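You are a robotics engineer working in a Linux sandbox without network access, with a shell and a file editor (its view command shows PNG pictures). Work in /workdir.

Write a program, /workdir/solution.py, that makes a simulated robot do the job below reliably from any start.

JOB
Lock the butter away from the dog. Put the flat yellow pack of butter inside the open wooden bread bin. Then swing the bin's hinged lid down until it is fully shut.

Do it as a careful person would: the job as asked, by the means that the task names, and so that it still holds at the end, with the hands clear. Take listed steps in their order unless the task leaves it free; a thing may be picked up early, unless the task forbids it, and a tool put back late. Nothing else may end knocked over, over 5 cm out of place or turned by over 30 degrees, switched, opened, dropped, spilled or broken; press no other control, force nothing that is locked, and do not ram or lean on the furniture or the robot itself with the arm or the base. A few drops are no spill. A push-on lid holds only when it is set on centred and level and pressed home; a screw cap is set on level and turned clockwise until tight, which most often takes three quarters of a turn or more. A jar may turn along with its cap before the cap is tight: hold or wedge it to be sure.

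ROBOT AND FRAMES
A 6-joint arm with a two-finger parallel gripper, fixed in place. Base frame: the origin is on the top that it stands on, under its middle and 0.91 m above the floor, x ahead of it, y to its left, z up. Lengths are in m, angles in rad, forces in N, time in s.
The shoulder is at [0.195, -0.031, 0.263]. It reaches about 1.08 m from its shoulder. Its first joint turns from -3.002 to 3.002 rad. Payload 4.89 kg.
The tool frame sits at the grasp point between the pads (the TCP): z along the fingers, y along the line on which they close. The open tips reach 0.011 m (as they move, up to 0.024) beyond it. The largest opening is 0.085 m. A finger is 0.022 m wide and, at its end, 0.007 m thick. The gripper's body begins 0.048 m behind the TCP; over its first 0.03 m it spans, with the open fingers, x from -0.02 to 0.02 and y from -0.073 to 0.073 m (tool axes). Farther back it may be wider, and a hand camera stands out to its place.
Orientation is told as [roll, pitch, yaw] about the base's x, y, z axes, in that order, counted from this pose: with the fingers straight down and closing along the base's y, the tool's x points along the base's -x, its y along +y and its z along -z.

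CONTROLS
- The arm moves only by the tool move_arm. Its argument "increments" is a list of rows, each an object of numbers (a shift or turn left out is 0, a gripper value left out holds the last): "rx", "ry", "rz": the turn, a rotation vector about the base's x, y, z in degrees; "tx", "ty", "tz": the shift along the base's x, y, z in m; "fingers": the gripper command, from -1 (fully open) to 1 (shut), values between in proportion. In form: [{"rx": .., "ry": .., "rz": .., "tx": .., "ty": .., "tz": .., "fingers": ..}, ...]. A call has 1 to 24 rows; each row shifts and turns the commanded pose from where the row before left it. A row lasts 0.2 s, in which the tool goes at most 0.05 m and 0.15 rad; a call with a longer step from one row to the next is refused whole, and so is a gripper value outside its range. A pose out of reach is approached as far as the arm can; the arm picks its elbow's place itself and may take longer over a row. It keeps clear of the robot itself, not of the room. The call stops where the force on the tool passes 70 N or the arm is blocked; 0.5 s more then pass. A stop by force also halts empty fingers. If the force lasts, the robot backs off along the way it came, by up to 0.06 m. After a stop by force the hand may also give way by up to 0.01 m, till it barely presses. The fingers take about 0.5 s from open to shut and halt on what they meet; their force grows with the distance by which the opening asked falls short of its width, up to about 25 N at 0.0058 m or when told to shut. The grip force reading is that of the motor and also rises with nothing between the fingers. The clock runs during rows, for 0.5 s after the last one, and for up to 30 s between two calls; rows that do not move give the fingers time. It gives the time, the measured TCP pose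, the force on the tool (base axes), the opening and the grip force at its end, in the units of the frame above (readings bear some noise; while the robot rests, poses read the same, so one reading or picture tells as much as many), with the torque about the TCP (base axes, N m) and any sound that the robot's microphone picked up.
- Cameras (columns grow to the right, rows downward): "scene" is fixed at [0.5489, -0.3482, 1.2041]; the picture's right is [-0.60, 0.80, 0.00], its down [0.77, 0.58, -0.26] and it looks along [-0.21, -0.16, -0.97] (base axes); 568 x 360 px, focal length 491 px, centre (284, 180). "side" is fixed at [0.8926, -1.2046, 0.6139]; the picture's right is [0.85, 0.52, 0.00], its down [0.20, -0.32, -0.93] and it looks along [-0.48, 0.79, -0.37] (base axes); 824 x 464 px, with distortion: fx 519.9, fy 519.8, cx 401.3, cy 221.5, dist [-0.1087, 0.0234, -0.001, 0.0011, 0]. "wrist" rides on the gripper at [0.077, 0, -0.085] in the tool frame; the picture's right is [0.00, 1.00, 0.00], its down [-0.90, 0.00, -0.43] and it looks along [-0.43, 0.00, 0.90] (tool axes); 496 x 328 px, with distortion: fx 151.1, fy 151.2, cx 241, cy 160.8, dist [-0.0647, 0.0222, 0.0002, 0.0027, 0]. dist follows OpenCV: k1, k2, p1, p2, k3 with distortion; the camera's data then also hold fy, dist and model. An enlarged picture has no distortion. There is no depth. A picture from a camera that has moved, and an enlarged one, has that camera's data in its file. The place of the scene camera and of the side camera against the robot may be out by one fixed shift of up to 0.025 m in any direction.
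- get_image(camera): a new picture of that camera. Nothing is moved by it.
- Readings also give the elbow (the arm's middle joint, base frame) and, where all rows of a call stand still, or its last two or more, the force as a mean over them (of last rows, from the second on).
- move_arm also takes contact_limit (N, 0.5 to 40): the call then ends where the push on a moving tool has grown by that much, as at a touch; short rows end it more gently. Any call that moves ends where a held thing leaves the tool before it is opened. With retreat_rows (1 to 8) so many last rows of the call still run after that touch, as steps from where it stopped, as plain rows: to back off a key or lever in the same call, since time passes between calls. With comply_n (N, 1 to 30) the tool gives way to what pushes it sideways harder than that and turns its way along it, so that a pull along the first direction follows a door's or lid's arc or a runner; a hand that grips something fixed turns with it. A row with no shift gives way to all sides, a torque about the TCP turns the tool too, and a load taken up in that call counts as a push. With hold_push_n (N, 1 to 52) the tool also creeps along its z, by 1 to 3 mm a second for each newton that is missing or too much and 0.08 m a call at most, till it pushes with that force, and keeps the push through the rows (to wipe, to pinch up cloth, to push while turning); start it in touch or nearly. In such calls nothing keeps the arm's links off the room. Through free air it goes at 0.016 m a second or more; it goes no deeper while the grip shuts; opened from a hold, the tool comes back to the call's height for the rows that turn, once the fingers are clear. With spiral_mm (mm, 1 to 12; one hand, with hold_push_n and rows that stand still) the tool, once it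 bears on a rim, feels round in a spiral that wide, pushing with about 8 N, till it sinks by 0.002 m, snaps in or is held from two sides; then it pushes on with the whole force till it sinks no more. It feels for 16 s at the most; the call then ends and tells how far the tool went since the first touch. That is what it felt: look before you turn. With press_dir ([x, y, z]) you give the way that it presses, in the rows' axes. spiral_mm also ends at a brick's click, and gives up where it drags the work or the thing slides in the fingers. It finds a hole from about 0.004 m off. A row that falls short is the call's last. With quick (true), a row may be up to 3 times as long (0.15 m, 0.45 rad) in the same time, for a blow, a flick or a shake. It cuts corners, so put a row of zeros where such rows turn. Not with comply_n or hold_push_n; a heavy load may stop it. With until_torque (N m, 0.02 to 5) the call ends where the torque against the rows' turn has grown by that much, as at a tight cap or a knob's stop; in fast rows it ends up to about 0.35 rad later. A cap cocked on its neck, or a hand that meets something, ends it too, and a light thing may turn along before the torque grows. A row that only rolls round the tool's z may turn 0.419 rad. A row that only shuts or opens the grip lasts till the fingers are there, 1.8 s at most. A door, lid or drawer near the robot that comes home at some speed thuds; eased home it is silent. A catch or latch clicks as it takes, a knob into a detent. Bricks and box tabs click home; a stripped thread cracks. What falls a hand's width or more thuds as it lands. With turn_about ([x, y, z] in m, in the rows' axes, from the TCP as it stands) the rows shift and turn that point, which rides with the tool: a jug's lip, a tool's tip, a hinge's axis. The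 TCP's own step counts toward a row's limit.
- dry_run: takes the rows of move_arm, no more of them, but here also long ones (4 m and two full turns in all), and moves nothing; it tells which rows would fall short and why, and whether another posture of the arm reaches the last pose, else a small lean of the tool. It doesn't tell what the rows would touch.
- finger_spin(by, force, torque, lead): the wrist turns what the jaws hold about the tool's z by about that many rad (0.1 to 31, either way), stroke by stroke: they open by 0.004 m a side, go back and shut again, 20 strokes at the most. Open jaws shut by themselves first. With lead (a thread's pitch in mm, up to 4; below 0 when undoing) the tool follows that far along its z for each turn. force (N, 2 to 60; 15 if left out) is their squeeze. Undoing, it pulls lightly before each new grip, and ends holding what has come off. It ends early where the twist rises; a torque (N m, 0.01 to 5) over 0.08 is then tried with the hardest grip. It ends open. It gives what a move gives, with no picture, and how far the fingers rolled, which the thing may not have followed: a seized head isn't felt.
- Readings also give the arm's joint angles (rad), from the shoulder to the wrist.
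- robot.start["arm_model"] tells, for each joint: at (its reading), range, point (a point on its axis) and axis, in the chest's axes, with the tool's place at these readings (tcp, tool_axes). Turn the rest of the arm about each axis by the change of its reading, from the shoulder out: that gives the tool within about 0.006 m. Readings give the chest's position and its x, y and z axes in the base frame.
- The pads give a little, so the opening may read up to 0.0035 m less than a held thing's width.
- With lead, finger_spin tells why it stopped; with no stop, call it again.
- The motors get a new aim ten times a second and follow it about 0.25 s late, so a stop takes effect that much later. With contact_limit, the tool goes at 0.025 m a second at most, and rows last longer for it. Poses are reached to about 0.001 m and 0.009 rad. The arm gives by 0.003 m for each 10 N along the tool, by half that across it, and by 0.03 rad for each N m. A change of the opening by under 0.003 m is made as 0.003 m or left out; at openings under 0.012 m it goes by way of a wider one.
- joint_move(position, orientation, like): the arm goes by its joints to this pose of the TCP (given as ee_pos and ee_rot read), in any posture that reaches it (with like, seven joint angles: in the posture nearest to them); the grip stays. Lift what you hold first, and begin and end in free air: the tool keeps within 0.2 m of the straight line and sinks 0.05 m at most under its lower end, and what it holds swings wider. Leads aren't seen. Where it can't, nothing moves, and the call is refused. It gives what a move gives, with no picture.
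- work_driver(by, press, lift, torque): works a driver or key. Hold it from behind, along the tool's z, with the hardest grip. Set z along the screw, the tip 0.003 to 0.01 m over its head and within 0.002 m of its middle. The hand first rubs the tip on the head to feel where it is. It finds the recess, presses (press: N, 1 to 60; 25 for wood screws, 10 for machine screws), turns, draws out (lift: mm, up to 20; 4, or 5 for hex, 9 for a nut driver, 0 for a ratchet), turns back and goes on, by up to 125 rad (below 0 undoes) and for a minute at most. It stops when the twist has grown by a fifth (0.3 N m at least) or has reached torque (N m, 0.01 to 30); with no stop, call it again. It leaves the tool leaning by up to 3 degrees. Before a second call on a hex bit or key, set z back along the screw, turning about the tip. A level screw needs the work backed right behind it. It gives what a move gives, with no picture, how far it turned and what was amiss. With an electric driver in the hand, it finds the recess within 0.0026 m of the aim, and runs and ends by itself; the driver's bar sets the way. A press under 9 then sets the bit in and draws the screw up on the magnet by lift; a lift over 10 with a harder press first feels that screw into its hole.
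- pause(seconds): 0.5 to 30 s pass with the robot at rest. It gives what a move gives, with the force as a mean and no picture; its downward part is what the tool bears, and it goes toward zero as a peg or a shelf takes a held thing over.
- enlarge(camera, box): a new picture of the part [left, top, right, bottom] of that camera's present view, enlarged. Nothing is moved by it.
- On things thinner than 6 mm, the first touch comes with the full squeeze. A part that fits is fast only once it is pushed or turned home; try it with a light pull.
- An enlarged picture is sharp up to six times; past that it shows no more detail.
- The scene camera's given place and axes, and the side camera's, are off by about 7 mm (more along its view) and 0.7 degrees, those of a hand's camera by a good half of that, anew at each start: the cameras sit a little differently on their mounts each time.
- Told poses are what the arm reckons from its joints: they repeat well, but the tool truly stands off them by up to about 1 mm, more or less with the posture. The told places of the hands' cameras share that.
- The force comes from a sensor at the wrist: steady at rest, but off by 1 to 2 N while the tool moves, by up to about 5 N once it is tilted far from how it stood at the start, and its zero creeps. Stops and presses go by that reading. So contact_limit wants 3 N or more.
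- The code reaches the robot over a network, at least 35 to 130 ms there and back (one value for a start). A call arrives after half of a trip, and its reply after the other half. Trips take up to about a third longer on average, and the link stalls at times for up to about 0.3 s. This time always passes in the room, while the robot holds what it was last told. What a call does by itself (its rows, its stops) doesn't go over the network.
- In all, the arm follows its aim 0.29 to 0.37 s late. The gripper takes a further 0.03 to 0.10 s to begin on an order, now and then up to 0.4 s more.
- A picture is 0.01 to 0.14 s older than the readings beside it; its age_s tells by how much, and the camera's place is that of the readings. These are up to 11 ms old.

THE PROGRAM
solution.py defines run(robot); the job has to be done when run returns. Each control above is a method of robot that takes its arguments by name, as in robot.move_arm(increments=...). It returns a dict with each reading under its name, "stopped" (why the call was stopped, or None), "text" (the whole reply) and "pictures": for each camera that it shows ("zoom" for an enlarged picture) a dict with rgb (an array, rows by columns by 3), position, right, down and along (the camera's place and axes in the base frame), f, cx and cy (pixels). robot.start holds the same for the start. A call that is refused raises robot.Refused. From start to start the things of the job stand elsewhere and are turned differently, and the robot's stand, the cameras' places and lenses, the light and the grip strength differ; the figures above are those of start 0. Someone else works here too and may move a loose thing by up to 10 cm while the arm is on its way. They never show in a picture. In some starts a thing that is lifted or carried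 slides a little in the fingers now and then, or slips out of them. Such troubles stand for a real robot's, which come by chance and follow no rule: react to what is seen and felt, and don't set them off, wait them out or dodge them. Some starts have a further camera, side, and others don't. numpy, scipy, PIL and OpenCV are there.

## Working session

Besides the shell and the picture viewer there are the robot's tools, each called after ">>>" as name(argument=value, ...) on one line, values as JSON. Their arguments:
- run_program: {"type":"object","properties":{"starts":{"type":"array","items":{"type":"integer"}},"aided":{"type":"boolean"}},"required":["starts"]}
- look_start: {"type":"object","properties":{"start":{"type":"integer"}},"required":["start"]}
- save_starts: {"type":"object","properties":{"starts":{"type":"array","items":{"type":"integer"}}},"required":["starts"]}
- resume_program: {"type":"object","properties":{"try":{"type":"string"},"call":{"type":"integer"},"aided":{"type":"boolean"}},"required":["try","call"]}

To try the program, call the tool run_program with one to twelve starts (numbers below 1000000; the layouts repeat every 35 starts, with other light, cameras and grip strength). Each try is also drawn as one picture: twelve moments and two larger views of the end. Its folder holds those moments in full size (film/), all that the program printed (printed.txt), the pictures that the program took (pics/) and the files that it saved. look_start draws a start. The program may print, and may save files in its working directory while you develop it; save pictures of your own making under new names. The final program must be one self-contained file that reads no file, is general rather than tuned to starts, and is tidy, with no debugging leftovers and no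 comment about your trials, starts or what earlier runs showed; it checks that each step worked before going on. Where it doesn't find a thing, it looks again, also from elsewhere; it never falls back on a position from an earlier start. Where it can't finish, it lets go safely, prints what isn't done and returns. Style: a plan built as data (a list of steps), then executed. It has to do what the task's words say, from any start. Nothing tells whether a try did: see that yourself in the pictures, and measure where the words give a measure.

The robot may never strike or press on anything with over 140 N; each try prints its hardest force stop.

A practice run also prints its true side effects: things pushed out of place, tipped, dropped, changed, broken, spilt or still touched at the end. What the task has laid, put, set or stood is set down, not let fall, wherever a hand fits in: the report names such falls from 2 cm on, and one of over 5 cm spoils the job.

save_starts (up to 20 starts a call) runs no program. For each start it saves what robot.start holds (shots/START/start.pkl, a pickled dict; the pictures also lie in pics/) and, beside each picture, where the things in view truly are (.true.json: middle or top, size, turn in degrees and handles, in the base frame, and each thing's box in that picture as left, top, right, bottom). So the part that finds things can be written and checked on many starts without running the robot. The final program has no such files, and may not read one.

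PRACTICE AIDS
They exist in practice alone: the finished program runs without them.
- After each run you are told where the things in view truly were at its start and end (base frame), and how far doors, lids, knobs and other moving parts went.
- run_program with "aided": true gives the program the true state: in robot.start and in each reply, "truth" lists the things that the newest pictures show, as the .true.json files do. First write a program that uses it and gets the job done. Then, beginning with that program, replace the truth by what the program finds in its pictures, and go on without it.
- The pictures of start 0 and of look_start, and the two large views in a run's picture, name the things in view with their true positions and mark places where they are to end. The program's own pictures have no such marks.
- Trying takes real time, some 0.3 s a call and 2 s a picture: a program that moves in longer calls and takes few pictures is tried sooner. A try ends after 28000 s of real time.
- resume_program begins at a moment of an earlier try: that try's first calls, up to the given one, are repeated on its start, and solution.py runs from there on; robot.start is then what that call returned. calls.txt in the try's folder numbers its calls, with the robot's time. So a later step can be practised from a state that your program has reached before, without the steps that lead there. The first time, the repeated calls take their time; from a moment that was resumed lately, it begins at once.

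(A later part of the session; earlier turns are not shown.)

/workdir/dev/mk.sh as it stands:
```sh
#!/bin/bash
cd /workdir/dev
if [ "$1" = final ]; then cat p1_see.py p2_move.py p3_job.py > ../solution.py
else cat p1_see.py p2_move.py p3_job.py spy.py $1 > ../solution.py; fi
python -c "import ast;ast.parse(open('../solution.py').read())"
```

```bash
cd /workdir; grep -E "free_hand|PRINT|set_down move_ 3" runs/049_start26/log.txt | cut -c1-190; tail -12 runs/049_start26/log.txt | cut -c1-190
```

```text
PRINT Could not lift the pack: forced.
46 free_hand pause 0 t 58.5 [0.1877, -0.4076, 0.0954] [0.0, 0.0, -1.47] F [0.3, -0.4, -2.7] w 0.0653 B [0.187, -0.406, 0.093] 95.0 tilt 0 rel [ 2 -1  2] lid 80.0
47 free_hand move_ 2 t 61.1 [0.188, -0.4071, 0.0455] [0.0, 0.0, -1.47] F [-0.4, -1.1, -1.9] w 0.0653 B [0.187, -0.406, 0.043] 95.0 tilt 0 rel [ 1 -1  3] lid 80.0
52 set_down move_ 3 t 74.9 [0.1877, -0.4075, 0.0255] [0.0, 0.0, -1.47] F [-0.4, -1.5, 0.9] w 0.0788 B [0.187, -0.407, 0.023] 95.0 tilt 0 rel [ 1 -1  3] lid 80.0
54 set_down move_ 3 t 77.4 [0.1879, -0.4064, 0.0454] [0.0, 0.0, -1.47] F [-0.7, -0.7, 0.0] w 0.0853 B [0.187, -0.407, 0.023] 95.0 tilt 0 rel [-1 -1 22] lid 80.0
55 free_hand move_ 3 t 78.7 [0.1879, -0.4064, 0.0454] [0.0, 0.0, -1.47] F [-0.7, -0.7, 0.1] w 0.0853 B [0.187, -0.407, 0.023] 95.0 tilt 0 rel [-1 -1 22] lid 80.0
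56 free_hand move_ 2 t 79.7 [0.1878, -0.4063, 0.1155] [0.0, 0.0, -1.47] F [0.1, -0.3, 0.0] w 0.0853 B [0.187, -0.407, 0.023] 95.0 tilt 0 lid 80.0
57 free_hand move_ 3 t 81.0 [0.1878, -0.4065, 0.1155] [0.0, 0.0, -1.47] F [-0.5, -0.6, 0.2] w 0.0853 B [0.187, -0.407, 0.023] 95.0 tilt 0 lid 80.0
PRINT Could not carry the pack to the bin: forced.
74 free_hand pause 0 t 99.2 [0.3676, -0.4273, 0.1852] [0.0, 0.0, -0.77] F [-0.6, -0.6, -1.7] w 0.0653 B [0.366, -0.427, 0.182] 135.0 tilt 0 rel [ 1 -1  3] lid 80.0
75 free_hand move_ 4 t 105.5 [0.3671, -0.4274, 0.0459] [0.0, 0.0, -0.77] F [0.0, -0.6, -2.0] w 0.0653 B [0.365, -0.427, 0.043] 135.0 tilt 0 rel [ 2 -1  3] lid 80.0
80 set_down move_ 3 t 119.0 [0.3672, -0.4278, 0.0257] [0.0, 0.0, -0.77] F [-0.1, -0.5, 1.2] w 0.0788 B [0.365, -0.427, 0.023] 135.0 tilt 0 rel [ 2 -1  3] lid 80.0
82 set_down move_ 3 t 121.5 [0.3676, -0.4266, 0.0458] [0.0, 0.0, -0.77] F [-0.5, -1.0, -1.0] w 0.0853 B [0.365, -0.427, 0.023] 135.0 tilt 0 rel [ 2 -2 23] lid 80.0
83 free_hand move_ 3 t 122.8 [0.3676, -0.4266, 0.0458] [0.0, 0.0, -0.77] F [-0.6, -0.8, -0.7] w 0.0853 B [0.365, -0.427, 0.023] 135.0 tilt 0 rel [ 2 -2 23] lid 80.0
84 free_hand move_ 2 t 123.8 [0.3673, -0.4263, 0.1161] [0.0, 0.0, -0.77] F [0.0, -0.5, 0.1] w 0.0853 B [0.365, -0.427, 0.023] 135.0 tilt 0 lid 80.0
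85 free_hand move_ 3 t 125.1 [0.3674, -0.4267, 0.1163] [0.0, 0.0, -0.77] F [-0.1, -1.2, 0.3] w 0.0853 B [0.365, -0.427, 0.023] 135.0 tilt 0 lid 80.0
PRINT Could not lay the pack into the bin: forced over the bin.
108 free_hand pause 0 t 150.2 [0.3675, -0.4259, 0.185] [0.0, 0.0, -0.77] F [-0.1, -1.5, -1.7] w 0.0648 B [0.366, -0.426, 0.182] 135.0 tilt 0 rel [ 1 -1  3] lid 80.0
109 free_hand move_ 4 t 156.4 [0.3672, -0.4255, 0.0459] [0.0, 0.0, -0.77] F [0.2, -1.3, -1.8] w 0.0648 B [0.366, -0.426, 0.043] 135.0 tilt 0 rel [ 1 -1  3] lid 80.0
114 set_down move_ 3 t 170.3 [0.3674, -0.4256, 0.026] [0.0, 0.0, -0.77] F [-0.1, -1.0, 0.5] w 0.0785 B [0.366, -0.426, 0.023] 135.0 tilt 0 rel [ 1 -1  3] lid 80.0
116 set_down move_ 3 t 172.7 [0.3672, -0.4253, 0.0451] [-0.0, -0.0, -0.78] F [-0.7, -1.1, 0.0] w 0.0853 B [0.366, -0.426, 0.023] 135.0 tilt 0 rel [ 0 -1 22] lid 80.0
117 free_hand move_ 3 t 173.9 [0.3672, -0.4253, 0.0451] [-0.0, -0.0, -0.78] F [-0.6, -1.0, 0.1] w 0.0853 B [0.366, -0.426, 0.023] 135.0 tilt 0 rel [ 0 -1 22] lid 80.0
118 free_hand move_ 2 t 175.0 [0.3671, -0.425, 0.1155] [-0.01, -0.0, -0.78] F [-0.1, -0.9, 0.4] w 0.0853 B [0.366, -0.426, 0.023] 135.0 tilt 0 lid 80.0
119 free_hand move_ 3 t 176.2 [0.3671, -0.425, 0.1157] [-0.0, -0.0, -0.77] F [-0.3, -1.1, 0.4] w 0.0853 B [0.366, -0.426, 0.023] 135.0 tilt 0 lid 80.0
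148 set_down move_ 3 t 218.3 [0.5879, -0.598, 0.0489] [0.06, 0.0, -0.78] F [-0.3, -1.2, 0.9] w 0.0785 B [0.587, -0.598, 0.047] 135.0 tilt 0 rel [ 1 -1  2] lid 80.0
150 set_down move_ 3 t 224.6 [0.3675, -0.425, 0.1851] [0.0, -0.01, -0.78] F [-0.2, -1.0, 0.9] w 0.0853 B [0.587, -0.598, 0.047] 135.0 tilt 0 lid 80.0
PRINT Done: the butter is in the bread bin and the lid is shut.
154 measure_bin picture wrist
  SEE bin 0.5992 -0.6055 yaw 315.4 match 0.96 lid 78.7 ERR 2.0 5.4 0.4
155 swing_lid move_ 3 t 230.7 [0.4983, -0.4926, 0.4203] [0.0, -0.3, -0.78] F [-0.7, -1.1, 0.4] w 0.0 B [0.587, -0.598, 0.047] 135.0 tilt 0 lid 80.0
156 swing_lid move_ 7 t 232.8 [0.5931, -0.4307, 0.3463] [-0.25, -0.5, -0.78] F [-0.3, -0.5, -0.6] w 0.0 B [0.587, -0.598, 0.047] 135.0 tilt 0 lid 80.0
157 swing_lid move_ 12 t 244.4 [0.4602, -0.5669, 0.1807] [-0.25, -0.5, -0.78] F [0.0, -0.1, -1.1] w 0.0 B [0.587, -0.598, 0.047] 135.0 tilt 0 lid 3.3
158 swing_lid move_ 20 t 248.5 [0.4586, -0.5664, 0.1698] [-0.25, -0.5, -0.78] F [0.2, -0.5, 0.1] w 0.0 B [0.587, -0.598, 0.047] 135.0 tilt 0 lid -0.0 stopped in row 18: the force on the tool
159 swing_lid move_ 2 t 249.6 [0.4587, -0.5669, 0.2394] [-0.25, -0.5, -0.78] F [0.0, -0.4, -0.7] w 0.0 B [0.587, -0.598, 0.047] 135.0 tilt 0 lid -0.0
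160 swing_lid move_ 3 t 251.4 [0.4587, -0.5668, 0.2394] [-0.25, -0.5, -0.78] F [0.1, -0.4, -0.6] w 0.0853 B [0.587, -0.598, 0.047] 135.0 tilt 0 lid -0.0
161 measure_bin move_ 7 t 253.5 [0.4991, -0.4929, 0.4201] [0.0, -0.3, -0.78] F [0.1, -0.3, -0.8] w 0.0853 B [0.587, -0.598, 0.047] 135.0 tilt 0 lid -0.0
162 measure_bin picture wrist
  SEE bin 0.5958 -0.6081 yaw 315.2 match 0.97 lid 0.0 ERR 1.3 1.2 0.2
PRINT Done: the butter is in the bread bin and the lid is shut.
```

View /workdir/runs/049_start26/film.png

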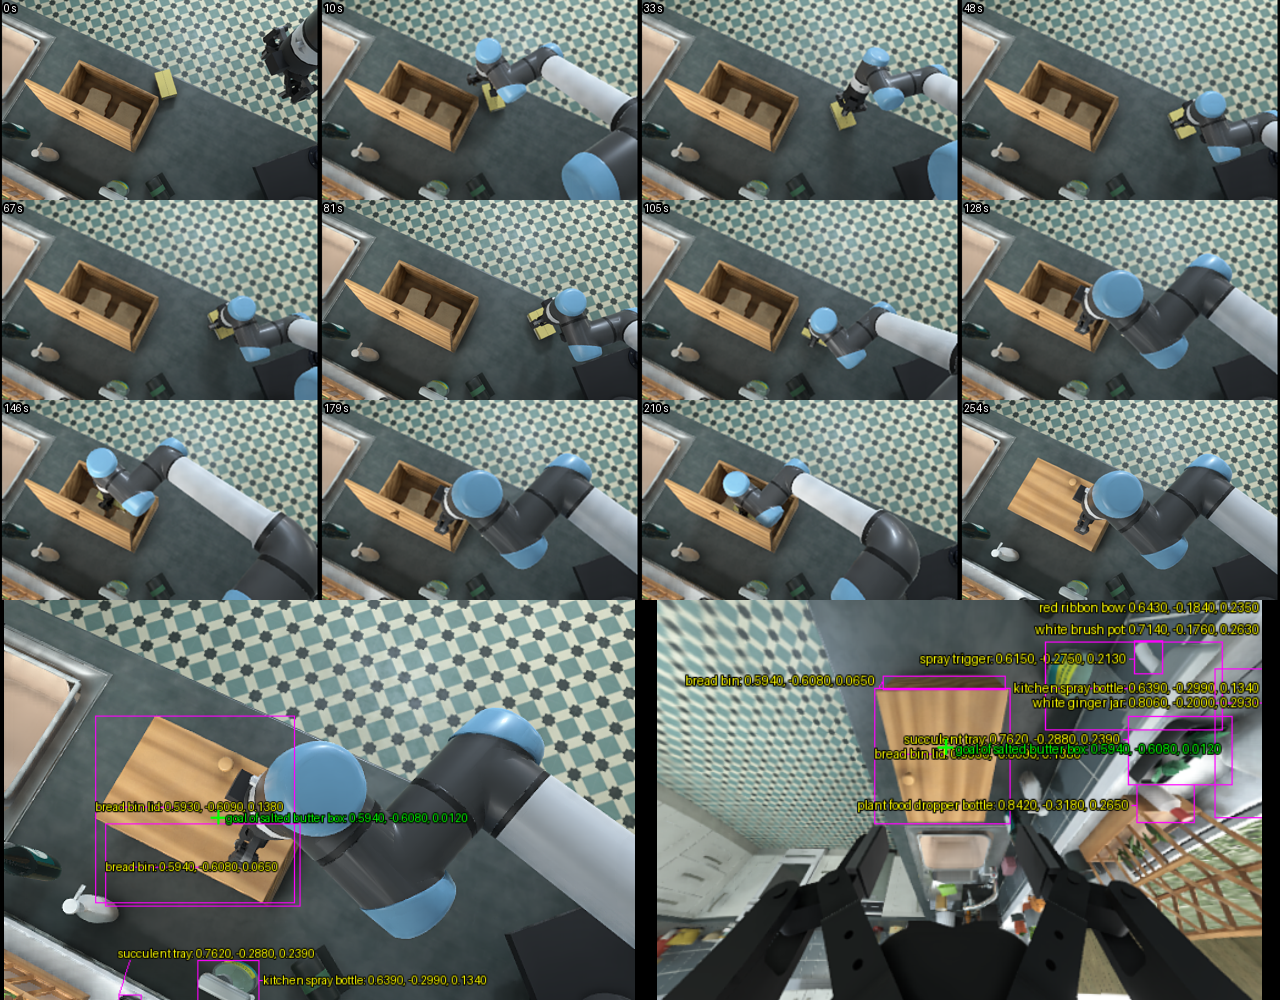

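```bash
cd /workdir/dev; ./mk.sh final; cd ..; wc -l solution.py; awk 'length>100' solution.py; grep -nE "open\(|pickle|truth|import " solution.py; python -m pyflakes solution.py 2>&1 | head; md5sum solution.py; cp solution.py dev/old/final_v5.py; cat dev/p1_see.py
```

```text
878 solution.py
7:import itertools
8:from dataclasses import dataclass, replace
9:from typing import Callable
11:import cv2
12:import numpy as np
13:from scipy.optimize import minimize
14:from scipy.spatial.transform import Rotation
python3.13: No module named pyflakes
08a7db9a5e68b7fd98afcb32b7657bda  solution.py
"""Put the pack of butter into the bread bin, then swing the bin's lid shut.

The pack and the bin are found by fitting box models to their outlines: roughly in the fixed
cameras, closely in the hand's camera. The job itself is the list PLAN at the end of the file.
Lengths are in metres and angles in radians.
"""
import itertools
from dataclasses import dataclass, replace
from typing import Callable

import cv2
import numpy as np
from scipy.optimize import minimize
from scipy.spatial.transform import Rotation

# ---------------------------------------------------------------------------------- the things

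PACK_FLAT = (0.110, 0.065, 0.045)       # length, width and height as the pack lies
PACK_ON_SIDE = (0.110, 0.045, 0.065)
PACK_ON_END = (0.065, 0.045, 0.110)

# The bin's axes: u along the hinge, v from the front towards the hinge, z up.
BIN_HALF_U, BIN_HALF_V, BIN_RIM = 0.170, 0.110, 0.130
BOARD = 0.012                           # thickness of the walls, the floor and the lid
HINGE = np.array([0.0, BIN_HALF_V, 0.144])
LID_OPEN = np.radians(80)               # first guess; the angle is measured
LID_STOP = np.radians(88)
BREAD_TOP = 0.025

# How the pack may lie, and at what height: on the counter, in the bin or across its rim.
RESTS = [*itertools.product((PACK_FLAT, PACK_ON_SIDE, PACK_ON_END), (0.0, BREAD_TOP)),
         (PACK_FLAT, BIN_RIM)]


def turn(axis, angle):
    return Rotation.from_euler(axis, angle).as_matrix()


def wrap(angle):
    return (angle + np.pi) % (2 * np.pi) - np.pi


def on_lid(radius, above, angle):
    """v and z of the point at `radius` from the hinge and `above` the lid's outer face."""
    return (HINGE + turn("x", -angle) @ [0.0, -radius, above])[1:]


@dataclass
class Box:
    centre: np.ndarray
    axes: np.ndarray
    half: np.ndarray

    def corners(self):
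        signs = np.array(list(itertools.product((-1, 1), repeat=3)))
        return self.centre + (signs * self.half) @ self.axes.T

    def distance(self, points):
        """Distance of each point from the box, below zero inside it."""
        beyond = np.abs((points - self.centre) @ self.axes) - self.half
        return np.linalg.norm(np.maximum(beyond, 0), axis=-1) + np.minimum(beyond.max(axis=-1), 0)


@dataclass
class Pack:
    x: float
    y: float
    yaw: float
    size: tuple = PACK_FLAT
    foot: float = 0.0

    STEPS = {"x": 0.01, "y": 0.01, "yaw": 0.2}

    @property
    def centre(self):
        return np.array([self.x, self.y, self.foot + self.size[2] / 2])

    def boxes(self):
        return [Box(self.centre, turn("z", self.yaw), np.array(self.size) / 2)]


@dataclass
class HeldPack:
    """The pack between the fingers: its middle, counted from the TCP along its own axes."""
    tcp: np.ndarray
    axes: np.ndarray
    size: tuple
    along: float = 0.0
    aside: float = 0.0
    below: float = 0.0

    STEPS = {"along": 0.006, "aside": 0.003, "below": 0.006}

    def boxes(self):
        centre = self.tcp + self.axes @ [self.along, self.aside, self.below]
        return [Box(centre, self.axes, np.array(self.size) / 2)]


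@dataclass
class Bin:
    x: float
    y: float
    yaw: float
    lid: float = LID_OPEN

    STEPS = {"x": 0.02, "y": 0.02, "yaw": 0.1, "lid": -0.1}

    def __post_init__(self):
        self.lid = min(abs(self.lid), LID_STOP)

    @property
    def axes(self):
        return turn("z", self.yaw)

    def point(self, u, v, z):
        return np.array([self.x, self.y, 0.0]) + self.axes @ [u, v, z]

    def local(self, point):
        return (point - np.array([self.x, self.y, 0.0])) @ self.axes

    def beyond_walls(self, point):
        """How far a point lies outside the bin as seen from above; below zero inside it."""
        return (np.abs(self.local(point)[:2]) - [BIN_HALF_U, BIN_HALF_V]).max()

    def boxes(self):
        body = Box(self.point(0, 0, BIN_RIM / 2), self.axes,
                   np.array([BIN_HALF_U, BIN_HALF_V, BIN_RIM / 2]))
        lid = Box(self.point(0, *on_lid(BIN_HALF_V, -BOARD / 2, self.lid)),
                  self.axes @ turn("x", -self.lid), np.array([BIN_HALF_U, BIN_HALF_V, BOARD / 2]))
        return [body, lid]


# -------------------------------------------------------------------------------------- seeing

# What the hand may cover in its own camera: outlines in units of the focal length.
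OPEN_HAND = np.array([(-2.0, 1.3), (-1.0, 0.36), (-0.62, 0.27), (-0.48, 0.07), (-0.28, 0.07),
                      (-0.28, 0.56), (0.28, 0.56), (0.28, 0.07), (0.48, 0.07), (0.62, 0.27),
                      (1.0, 0.36), (2.0, 1.3)])
PALM = np.array([(-2.0, 1.3), (-2.0, 0.56), (2.0, 0.56), (2.0, 1.3)])


def chroma(rgb):
    """Per pixel: log of red over green, and of green over blue."""
    logs = np.log(cv2.GaussianBlur(rgb.astype(np.float32), (0, 0), 0.8) + 8)
    return logs[..., :2] - logs[..., 1:]


def colour_cast(picture):
    """The chroma that dull grey things have in this camera."""
    colours = chroma(picture["rgb"])
    dull = (np.abs(colours).max(axis=2) < 0.3) & (picture["rgb"][..., 1] < 150)
    return np.median(colours[dull], axis=0) if dull.any() else np.zeros(2)


def yellowness(red, yellow, washed_out=0.0):
    """From -1 to 1: how far a chroma speaks for the pack, allowing for loss in strong light."""
    margins = [(yellow - 0.26, 0.08), (yellow - 1.3 * red - 0.12, 0.05), (red, 0.04)]
    return np.clip(np.min([(margin + washed_out) / soft for margin, soft in margins], 0), -1, 1)


def solid(evidence):
    """A mask of the positive evidence without its specks."""
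    return cv2.morphologyEx(np.uint8(evidence > 0), cv2.MORPH_OPEN, np.ones((3, 3), np.uint8))


def with_labels(evidence):
    """A mask of the positive patches, the printed labels within their outlines filled in."""
    mask = cv2.morphologyEx(np.uint8(evidence > 0), cv2.MORPH_CLOSE, np.ones((5, 5), np.uint8))
    for patch in cv2.findContours(mask, cv2.RETR_EXTERNAL, cv2.CHAIN_APPROX_SIMPLE)[0]:
        cv2.fillConvexPoly(mask, cv2.convexHull(patch), 1)
    return cv2.erode(mask, np.ones((3, 3), np.uint8)) > 0


class View:
    """A picture without its distortion, and how far each pixel speaks for butter or for wood."""

    def __init__(self, picture, cast, hidden=None):
        self.origin = np.array(picture["position"])
        self.axes = np.array([picture["right"], picture["down"], picture["along"]])
        self.focal = np.array([picture["f"], picture.get("fy", picture["f"])])
        self.middle = np.array([picture["cx"], picture["cy"]]) - 0.5
        rgb = np.ascontiguousarray(picture["rgb"])
        self.seen = np.ones(rgb.shape[:2], np.uint8)
        if "dist" in picture:
            matrix = np.eye(3)
            matrix[:2, :2], matrix[:2, 2] = np.diag(self.focal), self.middle
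            rgb, self.seen = (cv2.undistort(image, matrix, np.array(picture["dist"], float))
                              for image in (rgb, self.seen))
        if hidden is not None:
            cv2.fillPoly(self.seen, [np.int32(hidden * self.focal + self.middle)], 0)

        red, yellow = np.moveaxis(chroma(rgb) - cast, 2, 0)
        brightness = rgb / max(np.percentile(rgb[..., 0], 99.5), 200)
        washed_out = np.interp(brightness[..., 1], [0.85, 0.95], [0.0, 0.2])
        wood = (np.minimum(red + yellow, 3 * red) - 0.4) / 0.1
        glare = brightness[..., 0] > 0.93
        wood[glare] = np.maximum(wood[glare], 0.05)     # glare hides the colour
        surely_butter = with_labels(yellowness(red, yellow) * self.seen)
        butter = np.where(surely_butter, 1.0, yellowness(red, yellow, washed_out))
        self.butter = np.float32(butter * self.seen)
        self.wood = np.float32(np.clip(wood, -1, 1) * self.seen * ~surely_butter)

    def on_level(self, pixel, z):
        """Where the ray through a pixel meets the height z; None if it runs flat or upward."""
        ray = np.append((np.array(pixel) - self.middle) / self.focal, 1) @ self.axes
        if ray[2] > -0.1:
            return None
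        return self.origin + ray * (z - self.origin[2]) / ray[2]

    def outline(self, boxes, near=0.02):
        """A mask, from 0 to 255, of the pixels that the boxes cover."""
        mask = np.zeros_like(self.seen)
        for box in boxes:
            points = (box.corners() - self.origin) @ self.axes.T
            front, behind = points[points[:, 2] >= near], points[points[:, 2] < near]
            if len(front) == 0:
                continue
            cuts = [a + (b - a) * (a[2] - near) / (a[2] - b[2]) for a in front for b in behind]
            points = np.vstack([front, *cuts])
            pixels = np.clip(points[:, :2] / points[:, 2:] * self.focal + self.middle, -2e4, 2e4)
            cv2.fillConvexPoly(mask, cv2.convexHull(np.int32(pixels * 16)), 255, cv2.LINE_AA, 4)
        return mask

    def fit(self, thing, evidence, steps=None, rounds=250):
        """Shift and turn a model till its outline holds the most evidence: (score, model)."""
        steps = steps or thing.STEPS

        def varied(change):
            return replace(thing, **{name: getattr(thing, name) + step * amount
                                     for (name, step), amount in zip(steps.items(), change)})

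        def cost(change):
            mask = self.outline(varied(change).boxes())
            x, y, w, h = cv2.boundingRect(mask)
            return -float((mask[y:y + h, x:x + w] * evidence[y:y + h, x:x + w]).sum()) / 255

        simplex = np.vstack([np.zeros(len(steps)), np.eye(len(steps))])
        best = minimize(cost, simplex[0], method="Nelder-Mead", options={
            "initial_simplex": simplex, "maxfev": rounds, "xatol": 0.01, "fatol": 0.5})
        return -best.fun, varied(best.x)

    def match(self, thing, evidence):
        """From 0 to 1: how well the evidence fills a model's outline and ends at its border."""
        mask = np.uint8(self.outline(thing.boxes()) > 127)
        width = 2 * int(2 + 0.1 * np.sqrt(mask.sum())) + 1
        around = cv2.dilate(mask, np.ones((width, width), np.uint8)) > 0
        inside = (mask > 0) & (evidence != 0)
        if inside.sum() < max(40, 0.25 * mask.sum()):
            return 0.0
        return (inside & (evidence > 0)).sum() / (inside | (around & (evidence > 0))).sum()

    def patches(self, evidence, z, least_area, count):
        """The places at height z of the largest patches of evidence, given in square metres."""
        _, _, stats, middles = cv2.connectedComponentsWithStats(solid(evidence))
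        places = []
        for index in 1 + np.argsort(-stats[1:, cv2.CC_STAT_AREA]):
            place = self.on_level(middles[index], z)
            if place is not None and np.hypot(*place[:2]) < 1.3:
                scale = (place - self.origin) @ self.axes[2] / self.focal[0]
                if stats[index, cv2.CC_STAT_AREA] * scale ** 2 > least_area:
                    places.append(place)
        return places[:count]

    def find_bin(self, guess=None, least_match=0.55):
        """The bin, sought near a guess or else in the whole picture; None if nothing fits."""
        if guess is None:
            starts = [Bin(*place[:2], yaw) for place in self.patches(self.wood, BIN_RIM, 0.015, 3)
                      for yaw in np.radians(np.arange(0, 360, 30))]
            steps = {"x": 0.04, "y": 0.04, "yaw": 0.2}
            fits = [self.fit(start, self.wood, steps, rounds=50) for start in starts]
            starts = [model for _, model in sorted(fits, key=lambda fit: -fit[0])[:4]]
        else:
            starts = [replace(guess, lid=angle) for angle in (0.0, LID_OPEN / 2, LID_OPEN)]
        fits = [self.fit(self.fit(start, self.wood)[1], self.wood) for start in starts]
        if not fits:
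            return None
        model = max(fits, key=lambda fit: fit[0])[1]
        return model if self.match(model, self.wood) > least_match else None

    def find_pack(self, least_match, plausible):
        """The pack, in whichever plausible rest fits best; None if none fits."""
        found = []
        for size, foot in RESTS:
            for place in self.patches(self.butter, foot + 0.8 * size[2], 0.0015, 4):
                starts = [Pack(*place[:2], yaw, size, foot) for yaw in np.radians([0, 45, 90, 135])]
                if not plausible(starts[0]):
                    continue
                fits = [self.fit(start, self.butter, rounds=40) for start in starts]
                model = self.fit(max(fits, key=lambda fit: fit[0])[1], self.butter)[1]
                if plausible(model):
                    favour = 0.08 if size == PACK_FLAT else 0.0
                    found.append((self.match(model, self.butter) + favour, model))
        match, model = max(found, key=lambda fit: fit[0], default=(0.0, None))
        return model if match > least_match else None

    def find_held(self, guess):
        """The pack between the fingers, its printed labels filled in; None if nothing fits."""
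        expected = self.outline(guess.boxes())
        patches = cv2.findContours(solid(self.butter), cv2.RETR_EXTERNAL, cv2.CHAIN_APPROX_NONE)[0]
        patches = [patch[:, 0] for patch in patches if cv2.contourArea(patch) > 100
                   and expected[patch[:, 0, 1], patch[:, 0, 0]].any()]
        if not patches:
            return None
        border = np.vstack(patches)
        if guess.size == PACK_ON_SIDE:      # one half is a white label: mirror the other
            twice_middle = border[:, 0].min() + border[:, 0].max()
            border = np.int32([*border, *(border * [-1, 1] + [twice_middle, 0])])
        hull = cv2.convexHull(border)
        evidence = cv2.fillConvexPoly(-np.ones_like(self.butter), hull, 1) * self.seen
        model = self.fit(self.fit(guess, evidence)[1], evidence)[1]
        return model if self.match(model, evidence) > 0.75 else None
```

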